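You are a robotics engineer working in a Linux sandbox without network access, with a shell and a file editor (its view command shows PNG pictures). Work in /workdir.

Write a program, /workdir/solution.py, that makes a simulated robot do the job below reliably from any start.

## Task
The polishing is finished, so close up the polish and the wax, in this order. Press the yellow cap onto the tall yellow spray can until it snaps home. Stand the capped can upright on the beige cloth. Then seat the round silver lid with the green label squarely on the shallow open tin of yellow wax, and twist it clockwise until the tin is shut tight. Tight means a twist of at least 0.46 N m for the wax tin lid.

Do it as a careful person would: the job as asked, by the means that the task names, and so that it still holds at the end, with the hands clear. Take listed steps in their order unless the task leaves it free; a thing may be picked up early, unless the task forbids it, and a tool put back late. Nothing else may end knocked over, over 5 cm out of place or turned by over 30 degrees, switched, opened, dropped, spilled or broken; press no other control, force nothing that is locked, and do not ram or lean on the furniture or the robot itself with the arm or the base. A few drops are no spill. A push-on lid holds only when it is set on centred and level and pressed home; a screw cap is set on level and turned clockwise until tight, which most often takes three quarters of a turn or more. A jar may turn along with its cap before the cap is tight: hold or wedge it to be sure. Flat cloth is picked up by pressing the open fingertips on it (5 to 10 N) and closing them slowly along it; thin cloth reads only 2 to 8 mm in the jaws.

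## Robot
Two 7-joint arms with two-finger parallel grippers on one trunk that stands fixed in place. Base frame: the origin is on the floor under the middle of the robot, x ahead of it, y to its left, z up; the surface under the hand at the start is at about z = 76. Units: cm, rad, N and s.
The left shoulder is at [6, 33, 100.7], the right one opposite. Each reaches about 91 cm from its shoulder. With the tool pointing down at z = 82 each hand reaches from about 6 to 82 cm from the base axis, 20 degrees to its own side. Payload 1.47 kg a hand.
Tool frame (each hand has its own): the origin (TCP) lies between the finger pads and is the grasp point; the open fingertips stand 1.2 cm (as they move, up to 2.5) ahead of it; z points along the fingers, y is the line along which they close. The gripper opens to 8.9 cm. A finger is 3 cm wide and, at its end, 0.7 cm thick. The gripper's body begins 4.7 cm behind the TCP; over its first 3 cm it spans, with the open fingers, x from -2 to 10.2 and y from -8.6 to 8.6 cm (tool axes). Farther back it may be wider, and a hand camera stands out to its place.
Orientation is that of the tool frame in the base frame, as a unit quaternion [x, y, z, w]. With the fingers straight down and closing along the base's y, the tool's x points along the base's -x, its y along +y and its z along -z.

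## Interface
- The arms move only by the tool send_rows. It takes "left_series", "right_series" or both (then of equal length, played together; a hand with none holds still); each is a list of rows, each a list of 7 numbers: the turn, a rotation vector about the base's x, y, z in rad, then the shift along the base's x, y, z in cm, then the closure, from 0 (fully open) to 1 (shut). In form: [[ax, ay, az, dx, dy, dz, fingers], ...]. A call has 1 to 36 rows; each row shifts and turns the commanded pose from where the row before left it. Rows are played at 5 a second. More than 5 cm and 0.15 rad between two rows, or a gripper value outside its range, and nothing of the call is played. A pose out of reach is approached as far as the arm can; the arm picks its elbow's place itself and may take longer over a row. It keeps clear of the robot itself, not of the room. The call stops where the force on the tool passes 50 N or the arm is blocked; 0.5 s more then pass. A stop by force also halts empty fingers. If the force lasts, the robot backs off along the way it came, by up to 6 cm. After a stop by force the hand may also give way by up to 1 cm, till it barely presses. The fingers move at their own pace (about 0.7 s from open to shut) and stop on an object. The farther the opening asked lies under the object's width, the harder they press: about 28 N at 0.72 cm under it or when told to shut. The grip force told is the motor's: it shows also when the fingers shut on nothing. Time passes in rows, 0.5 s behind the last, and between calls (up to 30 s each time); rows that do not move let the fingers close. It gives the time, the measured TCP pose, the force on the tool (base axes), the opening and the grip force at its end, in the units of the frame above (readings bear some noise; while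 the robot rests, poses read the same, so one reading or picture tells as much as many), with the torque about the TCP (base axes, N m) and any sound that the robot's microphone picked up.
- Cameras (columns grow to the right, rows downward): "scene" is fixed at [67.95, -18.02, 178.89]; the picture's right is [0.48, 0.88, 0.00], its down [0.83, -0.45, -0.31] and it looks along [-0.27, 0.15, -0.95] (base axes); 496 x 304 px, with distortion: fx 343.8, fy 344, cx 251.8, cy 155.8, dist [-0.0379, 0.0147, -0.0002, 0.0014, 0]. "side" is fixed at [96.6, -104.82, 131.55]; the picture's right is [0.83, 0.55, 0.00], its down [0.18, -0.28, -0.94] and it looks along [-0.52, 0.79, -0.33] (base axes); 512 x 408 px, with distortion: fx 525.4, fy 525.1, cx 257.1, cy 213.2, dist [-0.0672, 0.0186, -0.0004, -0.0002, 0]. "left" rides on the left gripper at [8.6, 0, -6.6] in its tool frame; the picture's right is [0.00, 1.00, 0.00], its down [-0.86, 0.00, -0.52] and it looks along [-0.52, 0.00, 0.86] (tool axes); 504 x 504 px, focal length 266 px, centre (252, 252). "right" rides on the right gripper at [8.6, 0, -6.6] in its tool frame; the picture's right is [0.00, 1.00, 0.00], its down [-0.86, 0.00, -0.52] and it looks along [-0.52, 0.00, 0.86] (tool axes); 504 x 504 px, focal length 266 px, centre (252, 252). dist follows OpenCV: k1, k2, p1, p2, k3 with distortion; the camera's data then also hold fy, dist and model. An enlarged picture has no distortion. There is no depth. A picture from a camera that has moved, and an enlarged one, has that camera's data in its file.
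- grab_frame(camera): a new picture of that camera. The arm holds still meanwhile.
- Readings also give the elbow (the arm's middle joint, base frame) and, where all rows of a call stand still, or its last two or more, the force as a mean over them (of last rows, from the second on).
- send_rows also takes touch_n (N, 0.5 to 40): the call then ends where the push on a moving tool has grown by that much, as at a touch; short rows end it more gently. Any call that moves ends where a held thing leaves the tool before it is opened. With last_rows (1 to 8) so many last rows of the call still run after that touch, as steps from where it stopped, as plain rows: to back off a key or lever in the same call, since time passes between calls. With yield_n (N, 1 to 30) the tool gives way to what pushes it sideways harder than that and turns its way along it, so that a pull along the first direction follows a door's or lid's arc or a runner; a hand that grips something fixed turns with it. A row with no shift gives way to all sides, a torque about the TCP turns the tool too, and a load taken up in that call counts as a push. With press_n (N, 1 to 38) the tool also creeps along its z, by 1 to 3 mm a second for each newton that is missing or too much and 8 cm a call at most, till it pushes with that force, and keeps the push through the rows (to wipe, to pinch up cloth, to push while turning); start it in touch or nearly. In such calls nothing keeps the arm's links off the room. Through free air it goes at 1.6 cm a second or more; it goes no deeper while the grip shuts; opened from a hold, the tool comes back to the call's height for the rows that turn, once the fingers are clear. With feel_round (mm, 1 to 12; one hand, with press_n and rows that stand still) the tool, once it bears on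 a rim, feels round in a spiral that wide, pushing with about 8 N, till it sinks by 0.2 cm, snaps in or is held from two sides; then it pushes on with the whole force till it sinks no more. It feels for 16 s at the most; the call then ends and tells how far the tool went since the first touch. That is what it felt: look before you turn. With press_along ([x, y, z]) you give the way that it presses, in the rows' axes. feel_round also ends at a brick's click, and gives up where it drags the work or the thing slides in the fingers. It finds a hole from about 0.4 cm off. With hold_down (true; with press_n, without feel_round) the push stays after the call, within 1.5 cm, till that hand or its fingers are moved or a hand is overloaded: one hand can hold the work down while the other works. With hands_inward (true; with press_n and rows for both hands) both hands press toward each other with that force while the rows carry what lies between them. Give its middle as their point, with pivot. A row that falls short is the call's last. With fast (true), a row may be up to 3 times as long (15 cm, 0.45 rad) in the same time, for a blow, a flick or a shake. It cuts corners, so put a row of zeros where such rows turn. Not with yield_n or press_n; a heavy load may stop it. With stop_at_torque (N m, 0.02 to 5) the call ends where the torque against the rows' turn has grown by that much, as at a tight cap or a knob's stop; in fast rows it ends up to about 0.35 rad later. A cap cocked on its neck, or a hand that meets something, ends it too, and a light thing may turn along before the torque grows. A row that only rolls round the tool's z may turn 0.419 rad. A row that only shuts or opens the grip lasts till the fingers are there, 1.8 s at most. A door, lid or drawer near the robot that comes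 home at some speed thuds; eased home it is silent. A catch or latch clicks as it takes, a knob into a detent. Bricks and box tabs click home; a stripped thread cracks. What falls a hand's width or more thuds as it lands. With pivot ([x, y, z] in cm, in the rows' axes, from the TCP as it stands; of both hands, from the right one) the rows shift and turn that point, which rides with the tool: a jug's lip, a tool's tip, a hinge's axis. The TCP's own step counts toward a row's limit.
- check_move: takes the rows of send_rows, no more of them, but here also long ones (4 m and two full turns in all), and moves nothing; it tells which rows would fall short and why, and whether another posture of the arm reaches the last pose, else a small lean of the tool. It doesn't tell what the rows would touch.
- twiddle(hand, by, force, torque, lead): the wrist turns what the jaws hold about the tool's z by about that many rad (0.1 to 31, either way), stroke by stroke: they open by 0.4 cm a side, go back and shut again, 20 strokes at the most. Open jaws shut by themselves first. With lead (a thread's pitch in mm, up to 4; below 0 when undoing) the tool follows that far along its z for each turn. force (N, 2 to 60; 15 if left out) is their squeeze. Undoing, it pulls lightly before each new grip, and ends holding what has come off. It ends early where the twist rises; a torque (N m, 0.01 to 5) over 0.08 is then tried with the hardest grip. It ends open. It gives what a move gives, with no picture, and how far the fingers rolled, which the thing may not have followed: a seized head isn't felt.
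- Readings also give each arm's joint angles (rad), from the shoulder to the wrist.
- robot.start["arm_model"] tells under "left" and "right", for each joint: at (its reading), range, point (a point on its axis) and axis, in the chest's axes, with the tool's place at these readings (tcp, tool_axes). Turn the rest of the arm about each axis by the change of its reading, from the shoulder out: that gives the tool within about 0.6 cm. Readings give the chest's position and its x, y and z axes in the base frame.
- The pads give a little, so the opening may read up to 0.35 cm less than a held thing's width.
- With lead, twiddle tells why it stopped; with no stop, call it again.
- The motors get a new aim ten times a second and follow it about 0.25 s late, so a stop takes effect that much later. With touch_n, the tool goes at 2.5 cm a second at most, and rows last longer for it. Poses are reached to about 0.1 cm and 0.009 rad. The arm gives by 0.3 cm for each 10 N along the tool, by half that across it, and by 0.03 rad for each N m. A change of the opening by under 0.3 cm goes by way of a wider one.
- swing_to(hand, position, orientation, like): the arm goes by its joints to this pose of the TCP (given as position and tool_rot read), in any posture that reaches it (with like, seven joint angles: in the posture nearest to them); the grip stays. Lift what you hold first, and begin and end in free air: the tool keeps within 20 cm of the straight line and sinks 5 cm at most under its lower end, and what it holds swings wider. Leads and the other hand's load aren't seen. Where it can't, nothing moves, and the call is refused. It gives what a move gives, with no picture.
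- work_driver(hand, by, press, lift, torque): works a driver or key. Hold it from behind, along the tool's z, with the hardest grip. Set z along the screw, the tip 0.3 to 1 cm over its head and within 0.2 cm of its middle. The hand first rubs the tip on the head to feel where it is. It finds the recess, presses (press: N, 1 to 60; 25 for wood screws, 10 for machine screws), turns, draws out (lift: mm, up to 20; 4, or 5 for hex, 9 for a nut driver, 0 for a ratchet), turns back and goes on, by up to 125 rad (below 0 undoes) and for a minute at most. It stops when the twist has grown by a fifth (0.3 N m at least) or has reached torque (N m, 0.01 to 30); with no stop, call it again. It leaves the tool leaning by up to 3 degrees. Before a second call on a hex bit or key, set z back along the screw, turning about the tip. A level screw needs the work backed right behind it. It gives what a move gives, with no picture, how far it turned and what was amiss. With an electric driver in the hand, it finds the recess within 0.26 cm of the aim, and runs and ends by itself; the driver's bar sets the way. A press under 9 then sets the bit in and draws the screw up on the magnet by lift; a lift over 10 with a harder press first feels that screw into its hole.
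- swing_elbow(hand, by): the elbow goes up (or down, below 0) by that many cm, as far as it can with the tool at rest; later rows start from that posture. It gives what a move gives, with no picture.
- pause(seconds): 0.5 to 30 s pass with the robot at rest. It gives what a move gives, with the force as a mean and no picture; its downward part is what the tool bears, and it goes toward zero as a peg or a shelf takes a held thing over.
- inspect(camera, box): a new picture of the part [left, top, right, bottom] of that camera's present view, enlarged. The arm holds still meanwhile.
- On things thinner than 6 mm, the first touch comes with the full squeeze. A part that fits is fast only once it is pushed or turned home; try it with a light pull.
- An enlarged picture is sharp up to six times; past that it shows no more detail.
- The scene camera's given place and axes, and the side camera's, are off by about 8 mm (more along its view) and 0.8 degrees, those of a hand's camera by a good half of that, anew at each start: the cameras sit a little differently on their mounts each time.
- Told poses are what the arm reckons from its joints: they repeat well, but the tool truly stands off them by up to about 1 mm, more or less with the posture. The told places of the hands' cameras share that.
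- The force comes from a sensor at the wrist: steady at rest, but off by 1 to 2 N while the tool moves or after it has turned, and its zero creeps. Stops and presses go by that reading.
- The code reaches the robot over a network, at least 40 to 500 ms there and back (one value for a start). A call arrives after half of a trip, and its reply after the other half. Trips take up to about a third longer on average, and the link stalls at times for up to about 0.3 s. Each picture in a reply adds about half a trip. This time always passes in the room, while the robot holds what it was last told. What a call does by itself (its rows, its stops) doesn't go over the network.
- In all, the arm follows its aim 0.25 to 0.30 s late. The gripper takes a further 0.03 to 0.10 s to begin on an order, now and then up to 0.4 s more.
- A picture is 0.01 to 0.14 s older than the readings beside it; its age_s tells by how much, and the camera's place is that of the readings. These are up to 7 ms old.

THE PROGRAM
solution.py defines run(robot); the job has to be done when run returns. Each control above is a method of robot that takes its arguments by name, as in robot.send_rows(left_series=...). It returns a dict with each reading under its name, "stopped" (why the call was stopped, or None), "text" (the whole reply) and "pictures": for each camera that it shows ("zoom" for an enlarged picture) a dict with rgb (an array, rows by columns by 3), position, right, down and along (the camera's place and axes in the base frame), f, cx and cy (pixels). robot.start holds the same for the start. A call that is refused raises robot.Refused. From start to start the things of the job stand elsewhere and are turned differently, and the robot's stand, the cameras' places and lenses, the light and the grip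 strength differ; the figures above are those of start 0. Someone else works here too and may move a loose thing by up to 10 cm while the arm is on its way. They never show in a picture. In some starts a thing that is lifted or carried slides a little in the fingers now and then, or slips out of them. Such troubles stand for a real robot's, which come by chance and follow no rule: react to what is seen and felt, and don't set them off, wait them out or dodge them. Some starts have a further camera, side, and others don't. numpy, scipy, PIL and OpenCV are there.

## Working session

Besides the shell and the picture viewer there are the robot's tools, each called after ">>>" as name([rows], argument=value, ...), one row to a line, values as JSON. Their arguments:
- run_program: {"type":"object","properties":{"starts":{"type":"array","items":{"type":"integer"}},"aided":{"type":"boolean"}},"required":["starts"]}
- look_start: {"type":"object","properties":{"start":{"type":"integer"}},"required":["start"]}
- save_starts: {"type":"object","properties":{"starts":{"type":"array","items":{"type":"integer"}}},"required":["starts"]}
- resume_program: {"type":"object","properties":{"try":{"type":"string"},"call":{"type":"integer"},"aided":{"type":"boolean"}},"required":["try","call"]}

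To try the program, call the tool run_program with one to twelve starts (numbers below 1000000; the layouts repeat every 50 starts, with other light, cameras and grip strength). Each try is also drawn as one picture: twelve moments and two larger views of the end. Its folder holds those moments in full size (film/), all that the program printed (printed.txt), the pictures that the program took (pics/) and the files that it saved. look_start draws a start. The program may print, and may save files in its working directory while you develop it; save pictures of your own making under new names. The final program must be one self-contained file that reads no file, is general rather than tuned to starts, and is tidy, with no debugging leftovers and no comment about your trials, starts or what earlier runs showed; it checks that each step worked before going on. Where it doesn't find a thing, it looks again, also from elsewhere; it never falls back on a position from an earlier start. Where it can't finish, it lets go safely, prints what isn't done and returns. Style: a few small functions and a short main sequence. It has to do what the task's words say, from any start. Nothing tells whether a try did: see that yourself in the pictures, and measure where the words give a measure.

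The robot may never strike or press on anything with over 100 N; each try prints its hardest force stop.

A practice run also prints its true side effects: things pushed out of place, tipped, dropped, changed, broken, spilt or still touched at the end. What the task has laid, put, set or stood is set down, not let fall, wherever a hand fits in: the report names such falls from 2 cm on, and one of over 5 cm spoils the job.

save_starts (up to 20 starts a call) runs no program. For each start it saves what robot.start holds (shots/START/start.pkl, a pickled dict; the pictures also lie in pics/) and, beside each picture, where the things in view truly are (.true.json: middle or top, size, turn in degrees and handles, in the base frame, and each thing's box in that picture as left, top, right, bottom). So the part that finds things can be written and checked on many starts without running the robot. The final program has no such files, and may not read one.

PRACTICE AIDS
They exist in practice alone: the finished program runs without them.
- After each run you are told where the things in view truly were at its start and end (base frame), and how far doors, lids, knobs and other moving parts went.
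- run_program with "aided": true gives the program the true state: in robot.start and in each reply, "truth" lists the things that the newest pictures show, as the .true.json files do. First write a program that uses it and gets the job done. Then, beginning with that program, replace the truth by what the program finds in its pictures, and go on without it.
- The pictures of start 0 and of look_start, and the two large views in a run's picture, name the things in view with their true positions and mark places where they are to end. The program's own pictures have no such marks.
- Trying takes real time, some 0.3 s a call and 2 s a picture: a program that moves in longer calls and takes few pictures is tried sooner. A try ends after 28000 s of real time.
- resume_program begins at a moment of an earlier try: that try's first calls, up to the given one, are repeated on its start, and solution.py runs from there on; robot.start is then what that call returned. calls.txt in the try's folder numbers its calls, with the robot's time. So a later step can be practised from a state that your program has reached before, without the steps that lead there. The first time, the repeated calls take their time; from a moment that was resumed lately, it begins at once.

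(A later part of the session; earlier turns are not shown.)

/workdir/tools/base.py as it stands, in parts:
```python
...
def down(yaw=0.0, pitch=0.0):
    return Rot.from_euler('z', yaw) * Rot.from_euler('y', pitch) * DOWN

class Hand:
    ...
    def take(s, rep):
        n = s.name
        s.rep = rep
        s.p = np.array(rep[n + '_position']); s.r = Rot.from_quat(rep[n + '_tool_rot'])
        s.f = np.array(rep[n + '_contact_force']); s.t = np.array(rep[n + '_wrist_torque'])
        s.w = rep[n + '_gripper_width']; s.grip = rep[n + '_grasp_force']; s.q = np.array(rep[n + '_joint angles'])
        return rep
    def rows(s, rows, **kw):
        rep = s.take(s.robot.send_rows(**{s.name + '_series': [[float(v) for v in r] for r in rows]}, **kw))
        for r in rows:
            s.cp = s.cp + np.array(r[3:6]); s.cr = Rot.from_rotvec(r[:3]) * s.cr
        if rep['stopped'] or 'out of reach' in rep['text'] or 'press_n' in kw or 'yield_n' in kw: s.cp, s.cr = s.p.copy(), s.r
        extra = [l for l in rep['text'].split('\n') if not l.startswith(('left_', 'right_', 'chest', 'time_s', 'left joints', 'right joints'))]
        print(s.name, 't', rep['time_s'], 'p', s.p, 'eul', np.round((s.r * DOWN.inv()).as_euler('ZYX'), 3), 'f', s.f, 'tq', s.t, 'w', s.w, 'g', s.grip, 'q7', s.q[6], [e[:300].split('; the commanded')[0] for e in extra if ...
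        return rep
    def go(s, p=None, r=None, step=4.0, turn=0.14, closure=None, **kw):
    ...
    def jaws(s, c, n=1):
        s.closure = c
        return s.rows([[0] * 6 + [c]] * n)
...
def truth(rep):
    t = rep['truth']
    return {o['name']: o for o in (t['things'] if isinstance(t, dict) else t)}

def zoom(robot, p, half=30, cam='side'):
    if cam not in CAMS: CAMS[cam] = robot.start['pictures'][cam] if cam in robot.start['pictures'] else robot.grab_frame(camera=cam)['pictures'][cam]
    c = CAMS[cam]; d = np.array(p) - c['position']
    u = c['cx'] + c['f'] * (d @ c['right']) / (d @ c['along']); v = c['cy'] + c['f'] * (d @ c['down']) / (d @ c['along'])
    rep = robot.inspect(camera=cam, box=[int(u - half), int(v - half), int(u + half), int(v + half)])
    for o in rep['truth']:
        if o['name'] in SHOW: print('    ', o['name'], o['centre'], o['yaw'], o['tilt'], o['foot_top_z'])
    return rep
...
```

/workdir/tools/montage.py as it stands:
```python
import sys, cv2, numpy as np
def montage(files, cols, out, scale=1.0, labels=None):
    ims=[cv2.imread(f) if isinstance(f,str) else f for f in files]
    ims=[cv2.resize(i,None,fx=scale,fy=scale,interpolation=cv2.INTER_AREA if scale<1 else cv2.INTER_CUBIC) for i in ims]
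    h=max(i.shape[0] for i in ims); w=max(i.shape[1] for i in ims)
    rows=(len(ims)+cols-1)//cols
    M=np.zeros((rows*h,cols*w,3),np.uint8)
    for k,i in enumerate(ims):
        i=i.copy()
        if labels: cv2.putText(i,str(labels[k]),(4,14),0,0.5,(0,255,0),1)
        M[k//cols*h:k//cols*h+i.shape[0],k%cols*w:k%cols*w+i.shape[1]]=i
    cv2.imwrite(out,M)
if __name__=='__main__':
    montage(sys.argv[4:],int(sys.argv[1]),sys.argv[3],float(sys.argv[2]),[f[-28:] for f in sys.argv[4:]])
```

View /workdir/view/a.png

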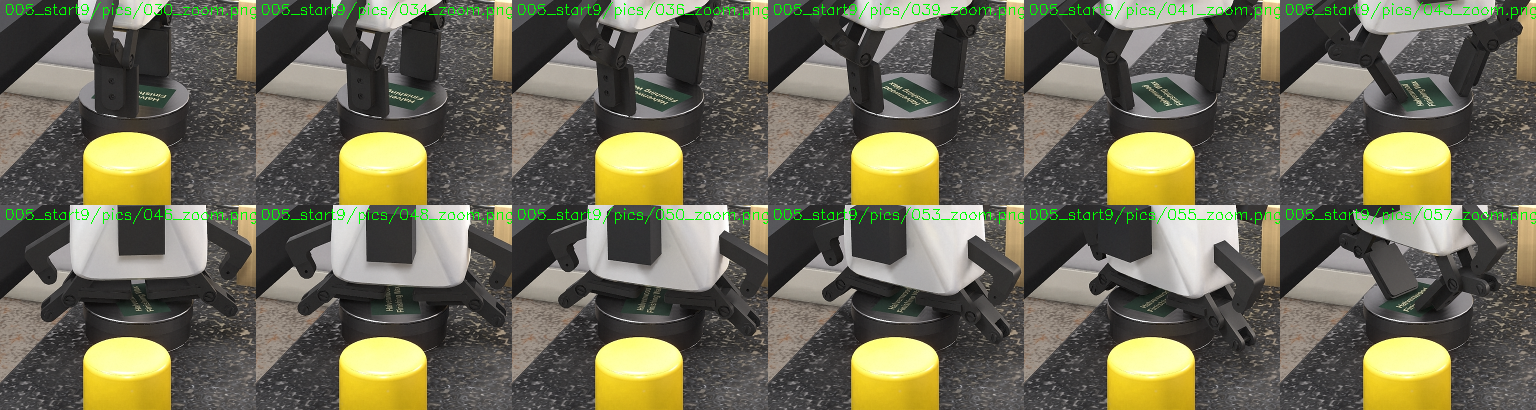

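```bash
cd /workdir && cat tools/base.py > solution.py; cat >> solution.py <<'E'
SHOW = ()
def tell(rep):
    T = truth(rep)
    if 'wax tin' in T and 'wax tin lid' in T:
        a, b = T['wax tin'], T['wax tin lid']
        print('      tin', a['centre'], a['yaw'], 'lid', b['centre'], b['yaw'], b['foot_top_z'], 'rel', (a['yaw'] - b['yaw'] - 166) % 360)
def run(robot):
    R, L = Hand(robot, 'right'), Hand(robot, 'left')
    tin = np.array([37.0, -6.8, 78])
    tell(zoom(robot, tin, 40))
    for stroke in range(2):
        R.jaws(0); R.go([37, -6.8, 81], step=1); R.go(r=down(0), turn=0.4); 
        T = truth(R.rep); c = T['wax tin lid']['centre']
        R.go([c[0], c[1], 80.5], step=1); R.go([c[0], c[1], 79.1], step=0.3, touch_n=3); R.jaws(1)
        R.rows([[0, 0, 0, 0, 0, 0, 1]] * 8, press_n=7)
        for k in range(10):
            rep = R.rows([[0, 0, -0.1, 0, 0, 0, 1]] * 5, press_n=7, stop_at_torque=0.8); tell(rep)
            if rep['stopped']: break
    R.jaws(0); R.go(R.cp + [0, 0, 3], step=1); tell(zoom(robot, tin, 40))
E
```

```text
(no output)
```

>>> resume_program(try="004_start9", call=16, aided=true)

```text
start 9: the program ran to its end; ended at 70 s after 39 calls; force stops 0; side effects: none; picture: runs/006_start9/film.png
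truly, at the start (base frame, cm): furniture polish can middle [36.8, 26.5, 85.7], turned -36.0 degrees; polishing cloth middle [61.6, -27.0, 76.8], its own corners [[55.5, -14.0, 76.1], [63.4, -29.1, 76.1], [65.8, -39.9, 76.1], [75.4, -25.9, 76.1]], 70% lying open; wax tin middle [37.0, -6.8, 77.1], turned -14.0 degrees; wax tin lid middle [45.0, 8.0, 83.5], turned -90.0 degrees; lid middle [41.0, -20.0, 78.6], turned -90.0 degrees; maple test block middle [45.0, 8.0, 79.5], turned -90.0 degrees
truly, at the end (base frame, cm): furniture polish can middle [36.8, 26.5, 85.7], turned -36.0 degrees; polishing cloth middle [61.6, -27.0, 76.8], its own corners [[55.5, -14.0, 76.1], [63.4, -29.1, 76.1], [65.8, -39.9, 76.1], [75.4, -25.9, 76.1]], 70% lying open; wax tin middle [36.9, -6.7, 77.1], turned -138.0 degrees; wax tin lid middle [36.9, -6.7, 78.1], turned -103.0 degrees; lid middle [41.0, -20.0, 78.6], turned -90.0 degrees; maple test block middle [45.0, 8.0, 79.5], turned -90.0 degrees; cross screwdriver middle [59.5, 2.0, 77.5], turned -86.0 degrees; penlight battery middle [69.0, -6.5, 78.5], turned -90.0 degrees; spare pickup middle [65.5, 7.0, 76.8], turned -90.0 degrees; guitar end jack plug middle [75.0, -23.0, 76.7], turned 179.0 degrees; red test probe middle [77.5, -0.5, 76.5], turned -90.0 degrees
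[-0.128 -0.004  0.002] f [-1.  -0.4  4.7] tq [-0.01  0.02  0.  ] w 8.56 g 27.3 q7 3.06 ['right hand out of reach, approached as far as the arm can: row 1 (row 1: joint 7 at its end (1 is at the shoulder); short by 0.0 cm and 0.105 rad)']
      tin [36.9, -6.7, 77.1] -138.0 lid [36.9, -6.7, 78.1] -103.0 [77.6, 78.7] rel 159.0
right t 64.2 p [36.91 -6.77 78.96] eul [-0.128 -0.004  0.002] f [-0.9 -0.5  4.6] tq [ 0.01  0.01 -0.01] w 8.56 g 27.2 q7 3.06 ['right hand out of reach, approached as far as the arm can: row 1 (row 1: joint 7 at its end (1 is at the shoulder); short by 0.0 cm and 0.105 rad)']
      tin [36.9, -6.7, 77.1] -138.0 lid [36.9, -6.7, 78.1] -103.0 [77.6, 78.7] rel 159.0
right t 65.0 p [36.91 -6.77 78.96] eul [-0.126 -0.004  0.002] f [-0.9 -0.7  4.8] tq [0.02 0.   0.  ] w 8.56 g 27.1 q7 3.06 ['right hand out of reach, approached as far as the arm can: row 1 (row 1: joint 7 at its end (1 is at the shoulder); short by 0.0 cm and 0.105 rad)']
      tin [36.9, -6.7, 77.1] -138.0 lid [36.9, -6.7, 78.1] -103.0 [77.6, 78.7] rel 159.0
right t 65.7 p [36.91 -6.77 78.96] eul [-0.126 -0.004  0.002] f [-0.9 -0.4  4.6] tq [ 0.    0.   -0.01] w 8.56 g 27.8 q7 3.06 ['right hand out of reach, approached as far as the arm can: row 1 (row 1: joint 7 at its end (1 is at the shoulder); short by 0.0 cm and 0.105 rad)']
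      tin [36.9, -6.7, 77.1] -138.0 lid [36.9, -6.7, 78.1] -103.0 [77.6, 78.7] rel 159.0
right t 66.5 p [36.91 -6.77 78.96] eul [-0.126 -0.004  0.002] f [-0.7 -0.4  4.6] tq [-0.01  0.03 -0.01] w 8.56 g 27.7 q7 3.06 ['right hand out of reach, approached as far as the arm can: row 1 (row 1: joint 7 at its end (1 is at the shoulder); short by 0.0 cm and 0.105 rad)']
      tin [36.9, -6.7, 77.1] -138.0 lid [36.9, -6.7, 78.1] -103.0 [77.6, 78.7] rel 159.0
right t 67.3 p [36.91 -6.76 78.96] eul [-0.126 -0.006  0.002] f [-0.9 -0.3  4.7] tq [-0.02 -0.01  0.  ] w 8.56 g 27.6 q7 3.06 ['right hand out of reach, approached as far as the arm can: row 1 (row 1: joint 7 at its end (1 is at the shoulder); short by 0.0 cm and 0.105 rad)']
      tin [36.9, -6.7, 77.1] -138.0 lid [36.9, -6.7, 78.1] -103.0 [77.6, 78.7] rel 159.0
right t 68.5 p [36.91 -6.77 78.96] eul [-0.126 -0.004  0.   ] f [-0.1 -0.1 -0.3] tq [ 0.01 -0.02  0.  ] w 8.87 g 0.0 q7 3.06 []
right t 69.7 p [36.93 -6.81 81.8 ] eul [-0.128 -0.006  0.   ] f [-0.1 -0.1 -0.6] tq [ 0.01 -0.01  0.  ] w 8.87 g 0.0 q7 3.056 []
      tin [36.9, -6.7, 77.1] -138.0 lid [36.9, -6.7, 78.1] -103.0 [77.6, 78.7] rel 159.0
```

```bash
cd /workdir && D=$(ls -d runs/* | tail -1); cut -c1-200 $D/printed.txt | head -42; tail -2 $D/calls.txt
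```

```text
      tin [37.0, -6.8, 77.1] -14.0 lid [37.0, -6.8, 78.3] -180.0 [77.7, 78.9] rel 0.0
right t 24.3 p [37.01 -6.79 79.11] eul [-1.568  0.001 -0.004] f [ 0.1 -0.2  0.1] tq [0.02 0.01 0.01] w 8.87 g 0.0 q7 -0.93 []
right t 25.2 p [37.01 -6.82 81.01] eul [-1.568  0.003 -0.003] f [-0.1 -0.4  0. ] tq [ 0.05 -0.01  0.  ] w 8.87 g 0.0 q7 -0.908 []
right t 26.8 p [36.99 -6.77 81.01] eul [-0.    -0.002  0.004] f [-1.7 -1.8 -1.3] tq [ 0.26 -0.25 -0.01] w 8.87 g 0.1 q7 -2.456 []
right t 27.5 p [36.97 -6.8  80.49] eul [-0.002 -0.002  0.004] f [-1.5 -1.5 -1.4] tq [ 0.22 -0.23 -0.02] w 8.87 g 0.1 q7 -2.459 []
right t 29.1 p [37.01 -6.77 79.12] eul [-0.002 -0.002  0.004] f [ 0.   0.2 -0.1] tq [-0.03  0.    0.  ] w 8.87 g 0.0 q7 -2.468 []
right t 30.6 p [37.   -6.78 79.14] eul [-0.002 -0.002  0.004] f [-0.1  0.2  0.2] tq [-0.04 -0.02  0.  ] w 8.59 g 27.8 q7 -2.468 []
right t 32.8 p [37.02 -6.77 79.14] eul [-0.002 -0.002  0.004] f [-2.3 -2.   7.4] tq [-0.07  0.05  0.  ] w 8.59 g 27.8 q7 -2.468 []
right t 34.4 p [37.03 -6.75 79.11] eul [-0.501 -0.001  0.004] f [-1.7 -1.6  7.6] tq [-0.16  0.14  0.07] w 8.59 g 28.1 q7 -1.97 []
      tin [37.0, -6.7, 77.1] -14.0 lid [37.0, -6.7, 78.3] 152.0 [77.7, 78.8] rel 28.0
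right t 36.0 p [37.04 -6.74 79.08] eul [-1.003 -0.003  0.004] f [-0.5 -0.5  6. ] tq [-0.2   0.19  0.08] w 8.59 g 27.9 q7 -1.47 []
      tin [37.0, -6.7, 77.1] -14.0 lid [37.0, -6.7, 78.2] 123.0 [77.7, 78.8] rel 57.0
right t 37.5 p [37.06 -6.74 79.02] eul [-1.496 -0.002  0.004] f [0.3 0.2 6.4] tq [-0.28  0.3   0.07] w 8.59 g 27.6 q7 -0.981 []
      tin [37.0, -6.7, 77.1] -14.0 lid [37.0, -6.7, 78.2] 95.0 [77.6, 78.8] rel 85.0
right t 39.1 p [37.07 -6.75 78.99] eul [-1.997 -0.     0.004] f [0.3 0.4 7.2] tq [-0.31  0.34  0.09] w 8.59 g 28.0 q7 -0.487 []
      tin [37.0, -6.7, 77.1] -15.0 lid [37.0, -6.7, 78.2] 66.0 [77.6, 78.7] rel 113.0
right t 40.7 p [37.06 -6.77 78.97] eul [-2.499  0.003  0.003] f [1.6 2.2 5.8] tq [-0.36  0.38  0.09] w 8.59 g 28.3 q7 0.005 []
      tin [37.0, -6.7, 77.1] -15.0 lid [37.0, -6.7, 78.1] 37.0 [77.6, 78.7] rel 142.0
right t 42.3 p [37.12 -6.7  78.95] eul [-2.999  0.002  0.   ] f [2.6 3.2 6.6] tq [-0.49  0.3   0.06] w 8.59 g 28.2 q7 0.496 []
      tin [37.1, -6.6, 77.1] -28.0 lid [37.1, -6.6, 78.1] 9.0 [77.6, 78.7] rel 157.0
right t 43.8 p [37.05 -6.77 78.83] eul [ 2.786 -0.002  0.   ] f [2.6 2.3 5.7] tq [-0.33  0.42  0.11] w 8.59 g 27.8 q7 0.981 []
      tin [37.0, -6.7, 77.1] -55.0 lid [37.0, -6.7, 78.1] -19.0 [77.6, 78.7] rel 158.0
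right t 45.4 p [36.98 -6.72 78.75] eul [2.281 0.001 0.002] f [1.1 2.3 5.6] tq [-0.27  0.28  0.08] w 8.59 g 27.8 q7 1.48 []
      tin [36.9, -6.7, 77.1] -82.0 lid [36.9, -6.7, 78.1] -47.0 [77.6, 78.7] rel 159.0
right t 47.0 p [37.01 -6.76 78.66] eul [1.782 0.    0.   ] f [1.8 2.1 5.2] tq [-0.26  0.25  0.13] w 8.56 g 26.1 q7 1.965 []
      tin [37.0, -6.7, 77.1] -109.0 lid [37.0, -6.7, 78.1] -73.0 [77.6, 78.7] rel 158.0
right t 48.9 p [37.02 -6.78 78.42] eul [1.275 0.001 0.006] f [1.2 1.7 3. ] tq [-0.23  0.09  0.02] w 8.4 g 26.9 q7 2.445 []
      tin [37.0, -6.8, 77.1] -130.0 lid [37.0, -6.8, 78.1] -95.0 [77.6, 78.7] rel 159.0
right t 49.9 p [37.01 -6.81 78.31] eul [1.277 0.001 0.006] f [1.4 1.4 1.3] tq [-0.2   0.19  0.  ] w 8.87 g 0.1 q7 2.443 []
right t 51.1 p [36.95 -6.79 80.93] eul [1.277 0.001 0.006] f [1.3 1.4 1.2] tq [-0.21  0.19  0.  ] w 8.87 g 0.1 q7 2.506 []
right t 53.1 p [37.03 -6.73 81.05] eul [ 0.004 -0.008 -0.002] f [0.6 0.  0.4] tq [-0.02  0.05 -0.01] w 8.87 g 0.1 q7 3.063 []
right t 53.9 p [36.94 -6.76 80.43] eul [ 0.006 -0.004 -0.006] f [0.1 0.  0.3] tq [-0.02  0.02  0.  ] w 8.87 g 0.0 q7 3.06 []
right t 55.5 p [37.02 -6.78 79.09] eul [ 0.006 -0.004 -0.006] f [ 0.  -0.1  0.1] tq [ 0.02 -0.01  0.  ] w 8.87 g 0.0 q7 3.044 []
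right t 57.1 p [37.02 -6.8  79.1 ] eul [ 0.006 -0.004 -0.004] f [-0.9 -0.1  2.6] tq [-0.02 -0.01  0.  ] w 8.56 g 27.5 q7 3.042 []
right t 59.3 p [37.03 -6.79 79.1 ] eul [ 0.006 -0.004 -0.002] f [-2.6 -0.9  7.2] tq [-0.01  0.01  0.  ] w 8.56 g 27.6 q7 3.042 []
right t 60.3 p [36.9  -6.77 78.96] eul [-0.128 -0.002  0.   ] f [-0.6 -1.3  3.9] tq [ 0.01  0.02 -0.04] w 8.56 g 27.4 q7 3.06 ['right hand out of reach, approached as far as the arm can: row 2 (row 2:
      tin [36.9, -6.8, 77.1] -138.0 lid [36.9, -6.8, 78.1] -103.0 [77.6, 78.7] rel 159.0
right t 61.1 p [36.9  -6.77 78.96] eul [-0.128 -0.004  0.002] f [-0.9 -0.5  4.8] tq [-0.01  0.06 -0.02] w 8.56 g 27.5 q7 3.06 ['right hand out of reach, approached as far as the arm can: row 1 (row 1:
      tin [36.9, -6.8, 77.1] -138.0 lid [36.9, -6.8, 78.1] -103.0 [77.6, 78.7] rel 159.0
right t 61.9 p [36.9  -6.77 78.96] eul [-0.128 -0.004  0.002] f [-1.1 -0.5  4.7] tq [ 0.    0.02 -0.02] w 8.56 g 27.5 q7 3.06 ['right hand out of reach, approached as far as the arm can: row 1 (row 1:
      tin [36.9, -6.7, 77.1] -138.0 lid [36.9, -6.7, 78.1] -103.0 [77.6, 78.7] rel 159.0
right t 62.6 p [36.9  -6.77 78.96] eul [-0.128 -0.004  0.002] f [-1.1 -0.4  4.7] tq [-0.02 -0.01 -0.01] w 8.56 g 27.3 q7 3.06 ['right hand out of reach, approached as far as the arm can: row 1 (row 1:
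54 69.7 s send_rows
55 69.7 s inspect
```

```bash
cd /workdir && cat >> tools/base.py <<'E'
def tell(rep, zero=166):
    T = truth(rep)
    if 'wax tin' in T and 'wax tin lid' in T:
        a, b = T['wax tin'], T['wax tin lid']
        print('      tin', a['centre'], a['yaw'], 'lid', b['centre'], b['yaw'], b['foot_top_z'], 'rel', (a['yaw'] - b['yaw'] - zero) % 360)
def spin(H, a):
    n = int(np.ceil(abs(a) / 0.4)); H.rows([[0, 0, a / n, 0, 0, 0, H.closure]] * n)
E
cat tools/base.py > solution.py; cat >> solution.py <<'E'
SHOW = ()
LEAN = 0.26
def pose(c, phi, z):
    out = np.array([np.cos(phi), np.sin(phi), 0])
    r = down(phi + np.pi, -LEAN)
    tip = np.array([c[0], c[1], z]) + 3.7 * out
    return tip - r.apply([1.4, 0, 2.5]), r
def both(robot, R, L, targets, c, **kw):
    series = {}
    for H, T in zip((R, L), targets):
        rows = []
        for p, r in T:
            rows.append([float(v) for v in (*(r * H.cr.inv()).as_rotvec(), *(p - H.cp), H.closure)]); H.cp, H.cr = p, r
        series[H.name + '_series'] = rows
    rep = robot.send_rows(**series, **kw)
    tz = 0
    for H in (R, L):
        H.take(rep); tz += np.cross(H.p - c, H.f)[2] / 100 + H.t[2]
        print('  ', H.name, 'p', H.p, 'err', H.p - H.cp, 'f', H.f, 't', H.t, 'w', H.w)
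    print('TZ', round(tz, 3), [l for l in rep['text'].split('\n') if not l.startswith(('left_', 'right_', 'chest', 'time_s', 'left joints', 'right joints'))]); tell(rep)
    return rep
def run(robot):
    R, L = Hand(robot, 'right'), Hand(robot, 'left')
    c = np.array([36.9, -6.7, 78.7])
    R.go([37, -20, 95]); R.jaws(1); L.jaws(1)
    spin(R, np.pi / 2 + 0.128); spin(L, 1.5 * np.pi)
    L.go([33, 10, 110])
    phis = np.array([-np.pi / 2, np.pi / 2]) + 0.2
    for H, phi in zip((R, L), phis):
        p, r = pose(c, phi, 88); H.go(p + [0, 4 * np.sin(phi), 0], r)
    both(robot, R, L, [[pose(c, phi, z) for z in np.linspace(88, 79.5, 10)] for phi in phis], c)
    zoom(robot, c + [0, 0, 8], 70)
    for z in (78.7, 78.2, 77.7, 77.2):
        both(robot, R, L, [[pose(c, phi, zz) for zz in (z + 0.3, z + 0.15, z, z, z)] for phi in phis], c)
    zoom(robot, c + [0, 0, 3], 40)
    for k in range(8):
        both(robot, R, L, [[pose(c, phi - a, z) for a in (0.025, 0.05, 0.075, 0.1, 0.1, 0.1)] for phi in phis], c); phis -= 0.1
    zoom(robot, c + [0, 0, 3], 40)
    both(robot, R, L, [[pose(c, phi, z) for z in np.linspace(77.5, 82, 10)] for phi in phis], c)
E
```

```text
(no output)
```

>>> resume_program(try="006_start9", call=54, aided=true)

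```text
start 9: the program ran to its end; ended at 113 s after 26 calls; force stops 0; side effects: none; picture: runs/007_start9/film.png
truly, at the start (base frame, cm): furniture polish can middle [36.8, 26.5, 85.7], turned -36.0 degrees; polishing cloth middle [61.6, -27.0, 76.8], its own corners [[55.5, -14.0, 76.1], [63.4, -29.1, 76.1], [65.8, -39.9, 76.1], [75.4, -25.9, 76.1]], 70% lying open; wax tin middle [37.0, -6.8, 77.1], turned -14.0 degrees; wax tin lid middle [45.0, 8.0, 83.5], turned -90.0 degrees; lid middle [41.0, -20.0, 78.6], turned -90.0 degrees; maple test block middle [45.0, 8.0, 79.5], turned -90.0 degrees
truly, at the end (base frame, cm): furniture polish can middle [36.8, 26.5, 85.7], turned -36.0 degrees; polishing cloth middle [61.6, -27.0, 76.8], its own corners [[55.5, -14.0, 76.1], [63.4, -29.1, 76.1], [65.8, -39.9, 76.1], [75.4, -25.9, 76.1]], 70% lying open; wax tin middle [37.2, -6.8, 77.1], turned -147.0 degrees; wax tin lid middle [37.2, -6.8, 78.1], turned -133.0 degrees; lid middle [41.0, -20.0, 78.6], turned -90.0 degrees; maple test block middle [45.0, 8.0, 79.5], turned -90.0 degrees; cross screwdriver middle [59.5, 2.0, 77.5], turned -86.0 degrees; spare pickup middle [65.5, 7.0, 76.8], turned -90.0 degrees; penlight battery middle [69.0, -6.5, 78.5], turned -90.0 degrees; red test probe middle [77.5, -0.5, 76.5], turned -90.0 degrees; guitar end jack plug middle [75.0, -23.0, 76.7], turned 179.0 degrees; bench brush middle [61.8, 26.9, 78.3], turned -90.0 degrees; pencil middle [69.5, 25.5, 76.4], turned -81.0 degrees; black test probe middle [77.5, 14.5, 76.5], turned -90.0 degrees
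.0 [77.5, 78.7] rel 161.0
   right p [37.45 -9.87 81.35] err [ 0.55  -0.18   1.374] f [ 1.4 -7.5 28.2] t [ 0.17 -0.07  0.09] w 0.0
   left p [36.99 -3.78 81.36] err [ 0.09  -0.07   1.384] f [-8.9 15.9 36.4] t [-0.65  0.45  0.1 ] w 0.0
TZ 0.467 []
      tin [37.1, -6.8, 77.1] -139.0 lid [37.1, -6.8, 78.1] -110.0 [77.5, 78.7] rel 165.0
   right p [37.22 -9.9  81.32] err [ 0.618 -0.225  1.344] f [ 3.8 -8.  27. ] t [ 0.2 -0.2  0.2] w 0.0
   left p [37.32 -3.82 81.34] err [ 0.122 -0.095  1.364] f [-7.7 13.9 36.1] t [-0.63  0.47  0.04] w 0.0
TZ 0.616 []
      tin [37.2, -6.8, 77.1] -140.0 lid [37.2, -6.8, 78.1] -114.0 [77.5, 78.6] rel 168.0
   right p [37.01 -9.92 81.34] err [ 0.704 -0.29   1.364] f [ 4.2 -7.5 27.4] t [ 0.03 -0.14  0.19] w 0.0
   left p [37.62 -3.85 81.34] err [ 0.126 -0.08   1.364] f [-6.2 13.9 35.2] t [-0.48  0.33 -0.02] w 0.0
TZ 0.574 []
      tin [37.2, -6.8, 77.1] -141.0 lid [37.2, -6.8, 78.1] -119.0 [77.5, 78.6] rel 172.0
   right p [36.81 -9.88 81.33] err [ 0.794 -0.324  1.354] f [  5.2 -10.5  27.2] t [-0.05 -0.26  0.18] w 0.0
   left p [37.89 -3.92 81.36] err [ 0.106 -0.076  1.384] f [-5.7 13.9 34.8] t [-0.52  0.36  0.12] w 0.0
TZ 0.771 []
      tin [37.2, -6.8, 77.1] -142.0 lid [37.2, -6.8, 78.1] -123.0 [77.5, 78.6] rel 175.0
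   right p [36.5  -9.83 81.33] err [ 0.764 -0.376  1.354] f [ 7.2 -9.8 26.4] t [ 0.01 -0.4   0.25] w 0.0
   left p [38.24 -4.02 81.32] err [ 0.176 -0.074  1.344] f [-6.1 13.9 36. ] t [-0.62  0.5   0.01] w 0.0
TZ 0.874 []
      tin [37.2, -6.8, 77.1] -144.0 lid [37.2, -6.8, 78.1] -129.0 [77.5, 78.6] rel 179.0
   right p [36.27 -9.72 81.34] err [ 0.803 -0.396  1.364] f [  9.9 -10.9  25.2] t [ 0.02 -0.41  0.17] w 0.0
   left p [38.5  -4.1  81.32] err [ 0.167 -0.024  1.344] f [-5.9 14.4 36.7] t [-0.68  0.46  0.05] w 0.0
TZ 0.971 []
      tin [37.2, -6.8, 77.1] -145.0 lid [37.2, -6.8, 78.1] -131.0 [77.5, 78.6] rel 180.0
   right p [35.97 -9.56 81.34] err [ 0.758 -0.392  1.364] f [  6.1 -10.   26.6] t [-0.05 -0.42  0.2 ] w 0.0
   left p [38.79 -4.25 81.33] err [ 0.202 -0.018  1.354] f [-5.2 14.8 36.2] t [-0.38  0.4   0.04] w 0.0
TZ 0.915 []
      tin [37.2, -6.8, 77.1] -147.0 lid [37.2, -6.8, 78.1] -133.0 [77.5, 78.6] rel 180.0
   right p [35.26 -9.28 84.75] err [ 0.048 -0.112 -0.026] f [-0.5 -4.4  0.7] t [0.32 0.02 0.03] w 0.0
   left p [38.6 -4.1 84.8] err [0.012 0.132 0.024] f [1.3 8.2 8.3] t [-0.62 -0.06 -0.09] w 0.0
TZ 0.105 []
      tin [37.2, -6.8, 77.1] -147.0 lid [37.2, -6.8, 78.1] -133.0 [77.5, 78.6] rel 180.0
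```

```bash
cd /workdir && D=$(ls -d runs/* | tail -1); cut -c1-400 $D/printed.txt | head -36; python3 tools/montage.py 3 1 view/a.png $(ls $D/pics/*zoom.png | tail -3)
```

```text
right t 71.2 p [ 37.04 -19.96  95.  ] eul [-0.126 -0.006  0.004] f [-0.3  0.2 -0.3] tq [-0.02 -0.06  0.  ] w 8.87 g 0.0 q7 2.733 []
right t 72.6 p [ 37.01 -20.04  95.02] eul [-0.128 -0.004  0.002] f [-0.2 -0.2 -0.3] tq [ 0.04 -0.04  0.  ] w 0.0 g 23.1 q7 2.733 []
left t 74.8 p [ 29.93  60.02 115.01] eul [0. 0. 0.] f [0.  0.7 0.3] tq [-0.11 -0.01 -0.01] w 0.0 g 23.0 q7 -2.965 []
right t 76.3 p [ 37.06 -20.    94.98] eul [ 1.574 -0.006 -0.003] f [1.6 1.4 1. ] tq [-0.21  0.24  0.01] w 0.0 g 22.8 q7 1.194 []
left t 79.3 p [ 30.02  60.04 114.94] eul [-1.568  0.     0.   ] f [-0.4  2.4  6.4] tq [-0.34 -0.06 -0.01] w 0.0 g 22.7 q7 1.037 []
left t 83.3 p [ 32.98  10.07 110.05] eul [-1.574  0.     0.   ] f [-0.2  2.1  6.2] tq [-0.31 -0.02 -0.02] w 0.0 g 22.5 q7 2.122 []
right t 84.5 p [ 37.49 -13.52  90.72] eul [ 1.768 -0.258  0.002] f [2.1 1.3 1.3] tq [-0.26  0.27  0.09] w 0.0 g 23.1 q7 1.014 []
left t 87.1 p [36.23  0.19 90.85] eul [-1.374 -0.255  0.002] f [-0.5  1.9  6.3] tq [-0.05 -0.02  0.  ] w 0.0 g 23.3 q7 2.286 []
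   right p [37.53 -9.78 82.28] err [ 0.036 -0.15   0.004] f [ 3.  -3.5  0.6] t [0.14 0.33 0.18] w 0.0
   left p [36.29 -3.72 82.31] err [-0.016  0.05   0.034] f [-1.2  7.1  7.3] t [-0.54 -0.08 -0.06] w 0.0
TZ 0.183 []
      tin [36.9, -6.7, 77.1] -138.0 lid [36.9, -6.7, 78.1] -103.0 [77.6, 78.7] rel 159.0
   right p [37.53 -9.76 81.47] err [ 0.036 -0.13  -0.006] f [ 2.5 -3.   0.5] t [0.08 0.27 0.17] w 0.0
   left p [36.26 -3.66 81.53] err [-0.046  0.11   0.054] f [-1.1  6.7  7.3] t [-0.52 -0.06 -0.07] w 0.0
TZ 0.148 []
      tin [36.9, -6.7, 77.1] -138.0 lid [36.9, -6.7, 78.1] -103.0 [77.6, 78.7] rel 159.0
   right p [37.58 -9.74 81.39] err [ 0.086 -0.11   0.414] f [-0.3 -3.8 10.6] t [0.05 0.38 0.15] w 0.0
   left p [36.33 -3.69 81.42] err [0.024 0.08  0.444] f [-4.5  9.4 16. ] t [-0.56 -0.06 -0.06] w 0.0
TZ 0.137 []
      tin [36.9, -6.8, 77.1] -138.0 lid [36.9, -6.8, 78.1] -103.0 [77.6, 78.7] rel 159.0
   right p [37.63 -9.75 81.37] err [ 0.136 -0.12   0.894] f [-4.3 -4.6 20.7] t [-0.04  0.39  0.16] w 0.0
   left p [36.38 -3.71 81.39] err [0.074 0.06  0.914] f [-5.3 11.1 23.5] t [-0.45  0.04 -0.02] w 0.0
TZ 0.076 []
      tin [36.9, -6.8, 77.1] -138.0 lid [36.9, -6.8, 78.1] -103.0 [77.5, 78.7] rel 159.0
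   right p [37.69 -9.77 81.33] err [ 0.196 -0.14   1.354] f [-6.6 -6.8 32.3] t [-0.07  0.46  0.18] w 0.0
   left p [36.44 -3.75 81.34] err [0.134 0.02  1.364] f [-8.2 16.9 34.6] t [-0.38  0.14 -0.02] w 0.0
TZ 0.068 []
      tin [37.0, -6.8, 77.1] -138.0 lid [37.0, -6.8, 78.1] -102.0 [77.5, 78.7] rel 158.0
   right p [37.63 -9.85 81.34] err [ 0.432 -0.175  1.364] f [-1.3 -6.8 29.6] t [ 0.13 -0.03  0.21] w 0.0
   left p [36.67 -3.79 81.35] err [ 0.068 -0.065  1.374] f [-8.7 14.5 35.4] t [-0.52  0.5   0.1 ] w 0.0
TZ 0.439 []
      tin [37.1, -6.8, 77.1] -138.0 lid [37.1, -6.8, 78.1] -105.0 [77.5, 78.7] rel 161.0
   right p [37.45 -9.87 81.35] err [ 0.55  -0.18   1.374] f [ 1.4 -7.5 28.2] t [ 0.17 -0.07  0.09] w 0.0
   left p [36.99 -3.78 81.36] err [ 0.09  -0.07   1.384] f [-8.9 15.9 36.4] t [-0.65  0.45  0.1 ] w 0.0
TZ 0.467 []
      tin [37.1, -6.8, 77.1] -139.0 lid [37.1, -6.8, 78.1] -110.0 [77.5, 78.7] rel 165.0
```

View /workdir/view/a.png

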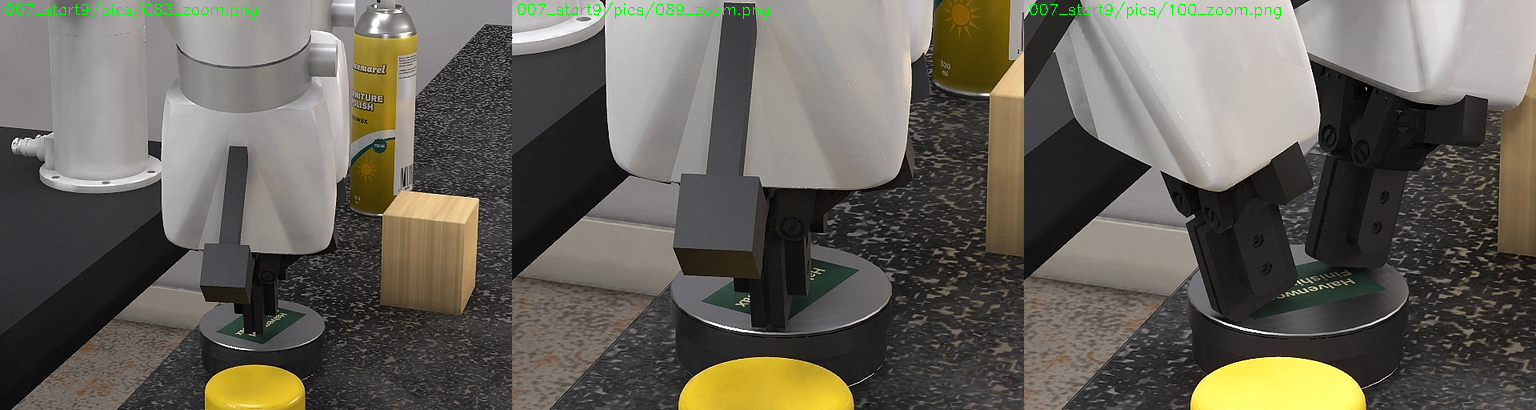

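```bash
cd /workdir && cat > aided.py <<'E'
import pickle
import numpy as np, cv2
from scipy.spatial.transform import Rotation as Rot
np.set_printoptions(suppress=True, precision=2, linewidth=200)
BENCH = 76.0
DOWN = Rot.from_quat([0, 1, 0, 0])
NAMES = dict(can='furniture polish can', cap='lid', tin='wax tin', lid='wax tin lid', cloth='polishing cloth', block='maple test block')

def rotation(pose):
    return Rot.from_euler('ZYX', pose[3:]) * DOWN

def pose_at(xy, z, yaw, pitch=0.0):
    return np.array([xy[0], xy[1], z, yaw, pitch, 0.0])

class Hand:
    def __init__(s, robot, name):
        s.robot, s.name, s.closure = robot, name, 0.0
        s.side = 1 if name == 'left' else -1
        s.shoulder = np.array([6, 33.0 * s.side])
        s.aim = np.zeros(6); s.read(robot.start); s.aim = s.pose.copy()
    def read(s, rep):
        n = s.name
        a = (Rot.from_quat(rep[n + '_tool_rot']) * DOWN.inv()).as_euler('ZYX')
        a[0] = (a[0] - s.side * 2.6 + np.pi) % (2 * np.pi) - np.pi + s.side * 2.6
        s.pose = np.r_[rep[n + '_position'], a]
        s.force, s.torque = np.array(rep[n + '_contact_force']), np.array(rep[n + '_wrist_torque'])
        s.width, s.q, s.g = rep[n + '_gripper_width'], np.array(rep[n + '_joint angles']), rep[n + '_grasp_force']
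        extra = [l[:200].split('; the commanded')[0] for l in rep['text'].split('\n') if not l.startswith(('left_', 'right_', 'chest', 'time_s', 'left joints', 'right joints'))]
        print(n[0], rep['time_s'], s.pose, 'f', s.force, 'tz', s.torque[2], 'w', s.width, s.g, 'q', s.q, *extra)
    def rows(s, poses):
        out = []
        for p in poses:
            out.append([float(v) for v in (*(rotation(p) * rotation(s.aim).inv()).as_rotvec(), *(p - s.aim)[:3], s.closure)]); s.aim = np.array(p)
        return out
    def send(s, poses, **kw):
        rep = s.robot.send_rows(**{s.name + '_series': s.rows(poses)}, **kw); s.read(rep)
        off = s.pose - s.aim
        if rep['stopped'] or np.abs(off[:3]).max() > 0.12 or np.abs(off[3:]).max() > 0.012: s.aim = s.pose.copy()
        return rep
    def move(s, goal, step=4.0, turn=0.14, **kw):
        d = goal - s.aim
        n = int(max(1, np.ceil(np.linalg.norm(d[:3]) / step), np.ceil(np.linalg.norm(d[3:]) / turn)))
        path = list(np.linspace(s.aim, goal, n + 1)[1:])
        while path:
            rep = s.send(path[:36], **kw); path = path[36:]
            if rep['stopped'] or 'out of reach' in rep['text']: break
        return rep
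    def up(s, z, **kw):
        return s.move(np.r_[s.aim[:2], z, s.aim[3:]], **kw)
    def jaws(s, c):
        s.closure = c; return s.send([s.aim])

DATA = []
def look(H, tag, at=None, half=6.0):
    if at is None: rep = H.robot.grab_frame(camera=H.name); pic = rep['pictures'][H.name]
    else:
        q = rotation(H.pose).inv().apply(np.array(at) - H.pose[:3]) - [8.6, 0, -6.6]
        d = q @ [-0.5165, 0, 0.8563]; u = 252 + 266 * q[1] / d; v = 252 + 266 * (q @ [-0.8563, 0, -0.5165]) / d; h = 266 * half / d
        rep = H.robot.inspect(camera=H.name, box=[int(np.clip(x, 0, 504)) for x in (u - h, v - h, u + h, v + h)]); pic = rep['pictures']['zoom']
    T = {k: o for o in rep['truth'] for k, n in NAMES.items() if o['name'] == n}
    DATA.append(dict(tag=tag, hand=H.name, pic=pic, pose=H.pose, width=H.width, truth=T))
    print('   look', tag, *[f"{k} {o['centre']} {o.get('tilt')}" for k, o in T.items() if k in tag])
    return {k: np.array(o['centre']) for k, o in T.items()}

def job(robot):
    R, L = Hand(robot, 'right'), Hand(robot, 'left')
    W = {}
    L.move(pose_at((38, 40), 112, 0)); W.update(look(L, 'over'))
    R.move(pose_at((38, -20), 112, 0)); W.update(look(R, 'over'))
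    L.move(pose_at((38, 14), 112, 0)); W.update(look(L, 'over stereo'))
    L.move(pose_at((38, 19), 112, 0)); W.update(look(L, 'over stereo'))
    if np.linalg.norm(W['can'][:2] - R.shoulder) > 62:
        for yaw, z in ((3.6, 108), (2.0, 104), (0.5, 101)):
            L.move(pose_at(W['can'], z, yaw)); W.update(look(L, 'can'))
        L.move(pose_at(W['can'], 99, 0.5)); W.update(look(L, 'can'))
        L.move(pose_at(W['can'], 91.8, 0.5), step=0.5, touch_n=4); L.jaws(1); look(L, 'held can')
        g = np.mgrid[-10:6, -25:30].reshape(2, -1).T + W['block'][:2]
        ok = np.linalg.norm(g - R.shoulder, axis=1) < 61
        for k, d in (('block', 11), ('tin', 10), ('cap', 16)): ok &= np.linalg.norm(g - W[k][:2], axis=1) > d
        g = g[ok]; spot = g[np.argmin(np.linalg.norm(g - W['can'][:2], axis=1))]
        near = np.linalg.norm(np.linspace(spot, W['can'][:2]) - W['block'][:2], axis=1).min() < 10
        z = 91.8 + (11 if near else 4.5)
        L.up(z, step=1.5); L.move(pose_at(spot, z, 0.5), step=2); look(L, 'held can')
        L.up(94, step=1.5); L.up(90, step=0.3, touch_n=5); L.jaws(0); L.up(102, step=2); W.update(look(L, 'can'))
    L.move(pose_at((32, 45), 108, 0.8))
    for yaw, z, off in ((0, 108, (0, 0)), (-1.5, 99, (4, 8)), (-3.1, 108, (0, 0)), (-4.6, 99, (4, -8)), (-3.1, 99, (-6, 0))):
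        p = pose_at(W['tin'], z, yaw); p[:3] -= rotation(p).apply([*off, 0])
        R.move(p); W.update(look(R, 'calib tin')); look(R, 'calibzoom tin', W['tin'] + [0, 0, 1])
    R.move(pose_at(W['can'], 102, -2.5)); W.update(look(R, 'can'))
    R.move(pose_at(W['cloth'], 102, -1.5)); W.update(look(R, 'cloth'))
    R.move(pose_at(W['cap'], 99, -1.0)); W.update(look(R, 'cap'))
    R.move(pose_at(W['cap'], 87, -1.0)); W.update(look(R, 'cap'))
    R.move(pose_at(W['cap'], 84, -1.0)); W.update(look(R, 'cap'))
    R.move(pose_at(W['cap'], 78.8, -1.0), step=0.5, touch_n=4); R.jaws(1); look(R, 'held cap')
    R.up(100, step=2); look(R, 'held cap')
    R.move(pose_at(W['can'], 100, -1.0), step=2); W.update(look(R, 'held cap over can'))
    if R.width < 5: return lost(R)
    R.move(R.aim + np.r_[(W['can'] - W['cap'])[:2], 0, 0, 0, 0]); look(R, 'held cap over can')
    R.up(93, step=0.3, touch_n=4); R.send([R.aim] * 10, press_n=22); look(R, 'held capped can cap')
    z0 = R.pose[2]; R.up(z0 + 3, step=1); look(R, 'held capped can cap')
    spot = W['cloth'][:2] + [2, 0]
    near = np.linalg.norm(np.linspace(spot, W['can'][:2]) - W['block'][:2], axis=1).min() < 10
    z = z0 + (10.5 if near else 7)
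    R.up(z, step=1.5); R.move(pose_at(spot, z, -1.0), step=2); W.update(look(R, 'held capped can over cloth'))
    if R.width < 5: return lost(R)
    R.up(z0 + 3, step=1.5); R.up(z0 - 2, step=0.3, touch_n=8); R.jaws(0); R.up(104, step=2); W.update(look(R, 'capped can cap on cloth'))
    R.move(pose_at(W['lid'], 102, -1.0)); W.update(look(R, 'lid'))
    d = W['block'] - W['tin']; yaw = -((-np.arctan2(d[1], d[0])) % np.pi)
    R.move(pose_at(W['lid'], 90, yaw)); W.update(look(R, 'lid'))
    R.move(pose_at(W['lid'], 86.5, yaw)); W.update(look(R, 'lid'))
    R.move(pose_at(W['lid'], 86, yaw))
    R.up(83.7, step=0.3, touch_n=3); look(R, 'at lid'); R.jaws(1); look(R, 'held lid')
    R.up(87, step=1)
    p = pose_at(W['tin'], 87, yaw); R.move(p, step=2); W.update(look(R, 'held lid over tin'))
    if R.width < 8: return lost(R)
    R.move(R.aim + np.r_[(W['tin'] - W['lid'])[:2], 0, 0, 0, 0]); R.up(83, step=1); W.update(look(R, 'held lid over tin'))
    R.move(R.aim + np.r_[(W['tin'] - W['lid'])[:2], -1, 0, 0, 0])
    R.up(77, step=0.2, touch_n=3); look(R, 'held lid on tin')
    R.send([R.aim] * 5, press_n=7)
    R.move(R.aim - [0, 0, 0, 2.6 if np.linalg.norm(d[:2]) > 12.5 and yaw > -2.6 else 0.5, 0, 0], turn=0.1, press_n=7); R.jaws(0); R.up(90, step=2)
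    W.update(look(R, 'lid on tin'))
    c = np.r_[W['lid'][:2], 78.7]
    R.jaws(1); L.jaws(1)
    def tip(H, a, z, r=3.7):
        phi = H.side * np.pi / 2 + a
        p = pose_at(c[:2] + r * np.array([np.cos(phi), np.sin(phi)]), z, H.side * 1.5 * np.pi + a, -0.38)
        p[:3] -= rotation(p).apply([1.4, 0, 2.5]); return p
    def both(path):
        rep = robot.send_rows(**{H.name + '_series': H.rows([tip(H, *p) for p in path]) for H in (R, L)})
        R.read(rep); L.read(rep)
        T = {o['name']: o for o in rep['truth']}
        tz = sum(np.cross(H.pose[:3] - c, H.force)[2] / 100 + H.torque[2] for H in (R, L))
        if 'wax tin' in T: print('   TZ', round(tz, 2), 'tin', T['wax tin']['yaw'], 'lid', T['wax tin lid']['yaw'], T['wax tin lid']['foot_top_z'])
        return tz
    R.up(101); R.move(tip(R, 0.35, 99, 9)); L.move(tip(L, 0.35, 99, 9))
    both(np.linspace((0.35, 99, 9), (0.35, 84, 9), 6)); both(np.linspace((0.35, 84, 9), (0.35, 84, 3.7), 4))
    both(np.linspace((0.35, 84), (0.35, 79.6), 5))
    for stroke in range(9):
        zero = both([(0.35, 79.6)] * 3)
        both(np.linspace((0.35, 79.6), (0.35, 77.3), 6))
        for a in np.arange(0.35, -0.34, -0.1):
            t = both([(a - 0.05, 77.3)] + [(a - 0.1, 77.3)] * 3) - zero
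            if t > 0.62: break
        both(np.linspace((a - 0.1, 77.3), (a - 0.1, 79.6), 5))
        if t > 0.62: break
        both(np.linspace((a - 0.1, 79.6), (0.35, 79.6), 7))
    both(np.linspace((a - 0.1, 79.6, 3.7), (a - 0.1, 100, 9), 8))
    look(R, 'end lid tin can cap')
    print('DONE', stroke, t)

def lost(H):
    H.jaws(0); H.up(104); look(H, 'lost can cap lid tin'); print('LOST')

def run(robot):
    try: job(robot)
    finally: pickle.dump(DATA, open('data.pkl', 'wb'))
    print(' ' * 3000)
E
cp aided.py solution.py; df -h . | tail -1
```

```text
/dev/vda        252G  1.5G   80G   2% /
```

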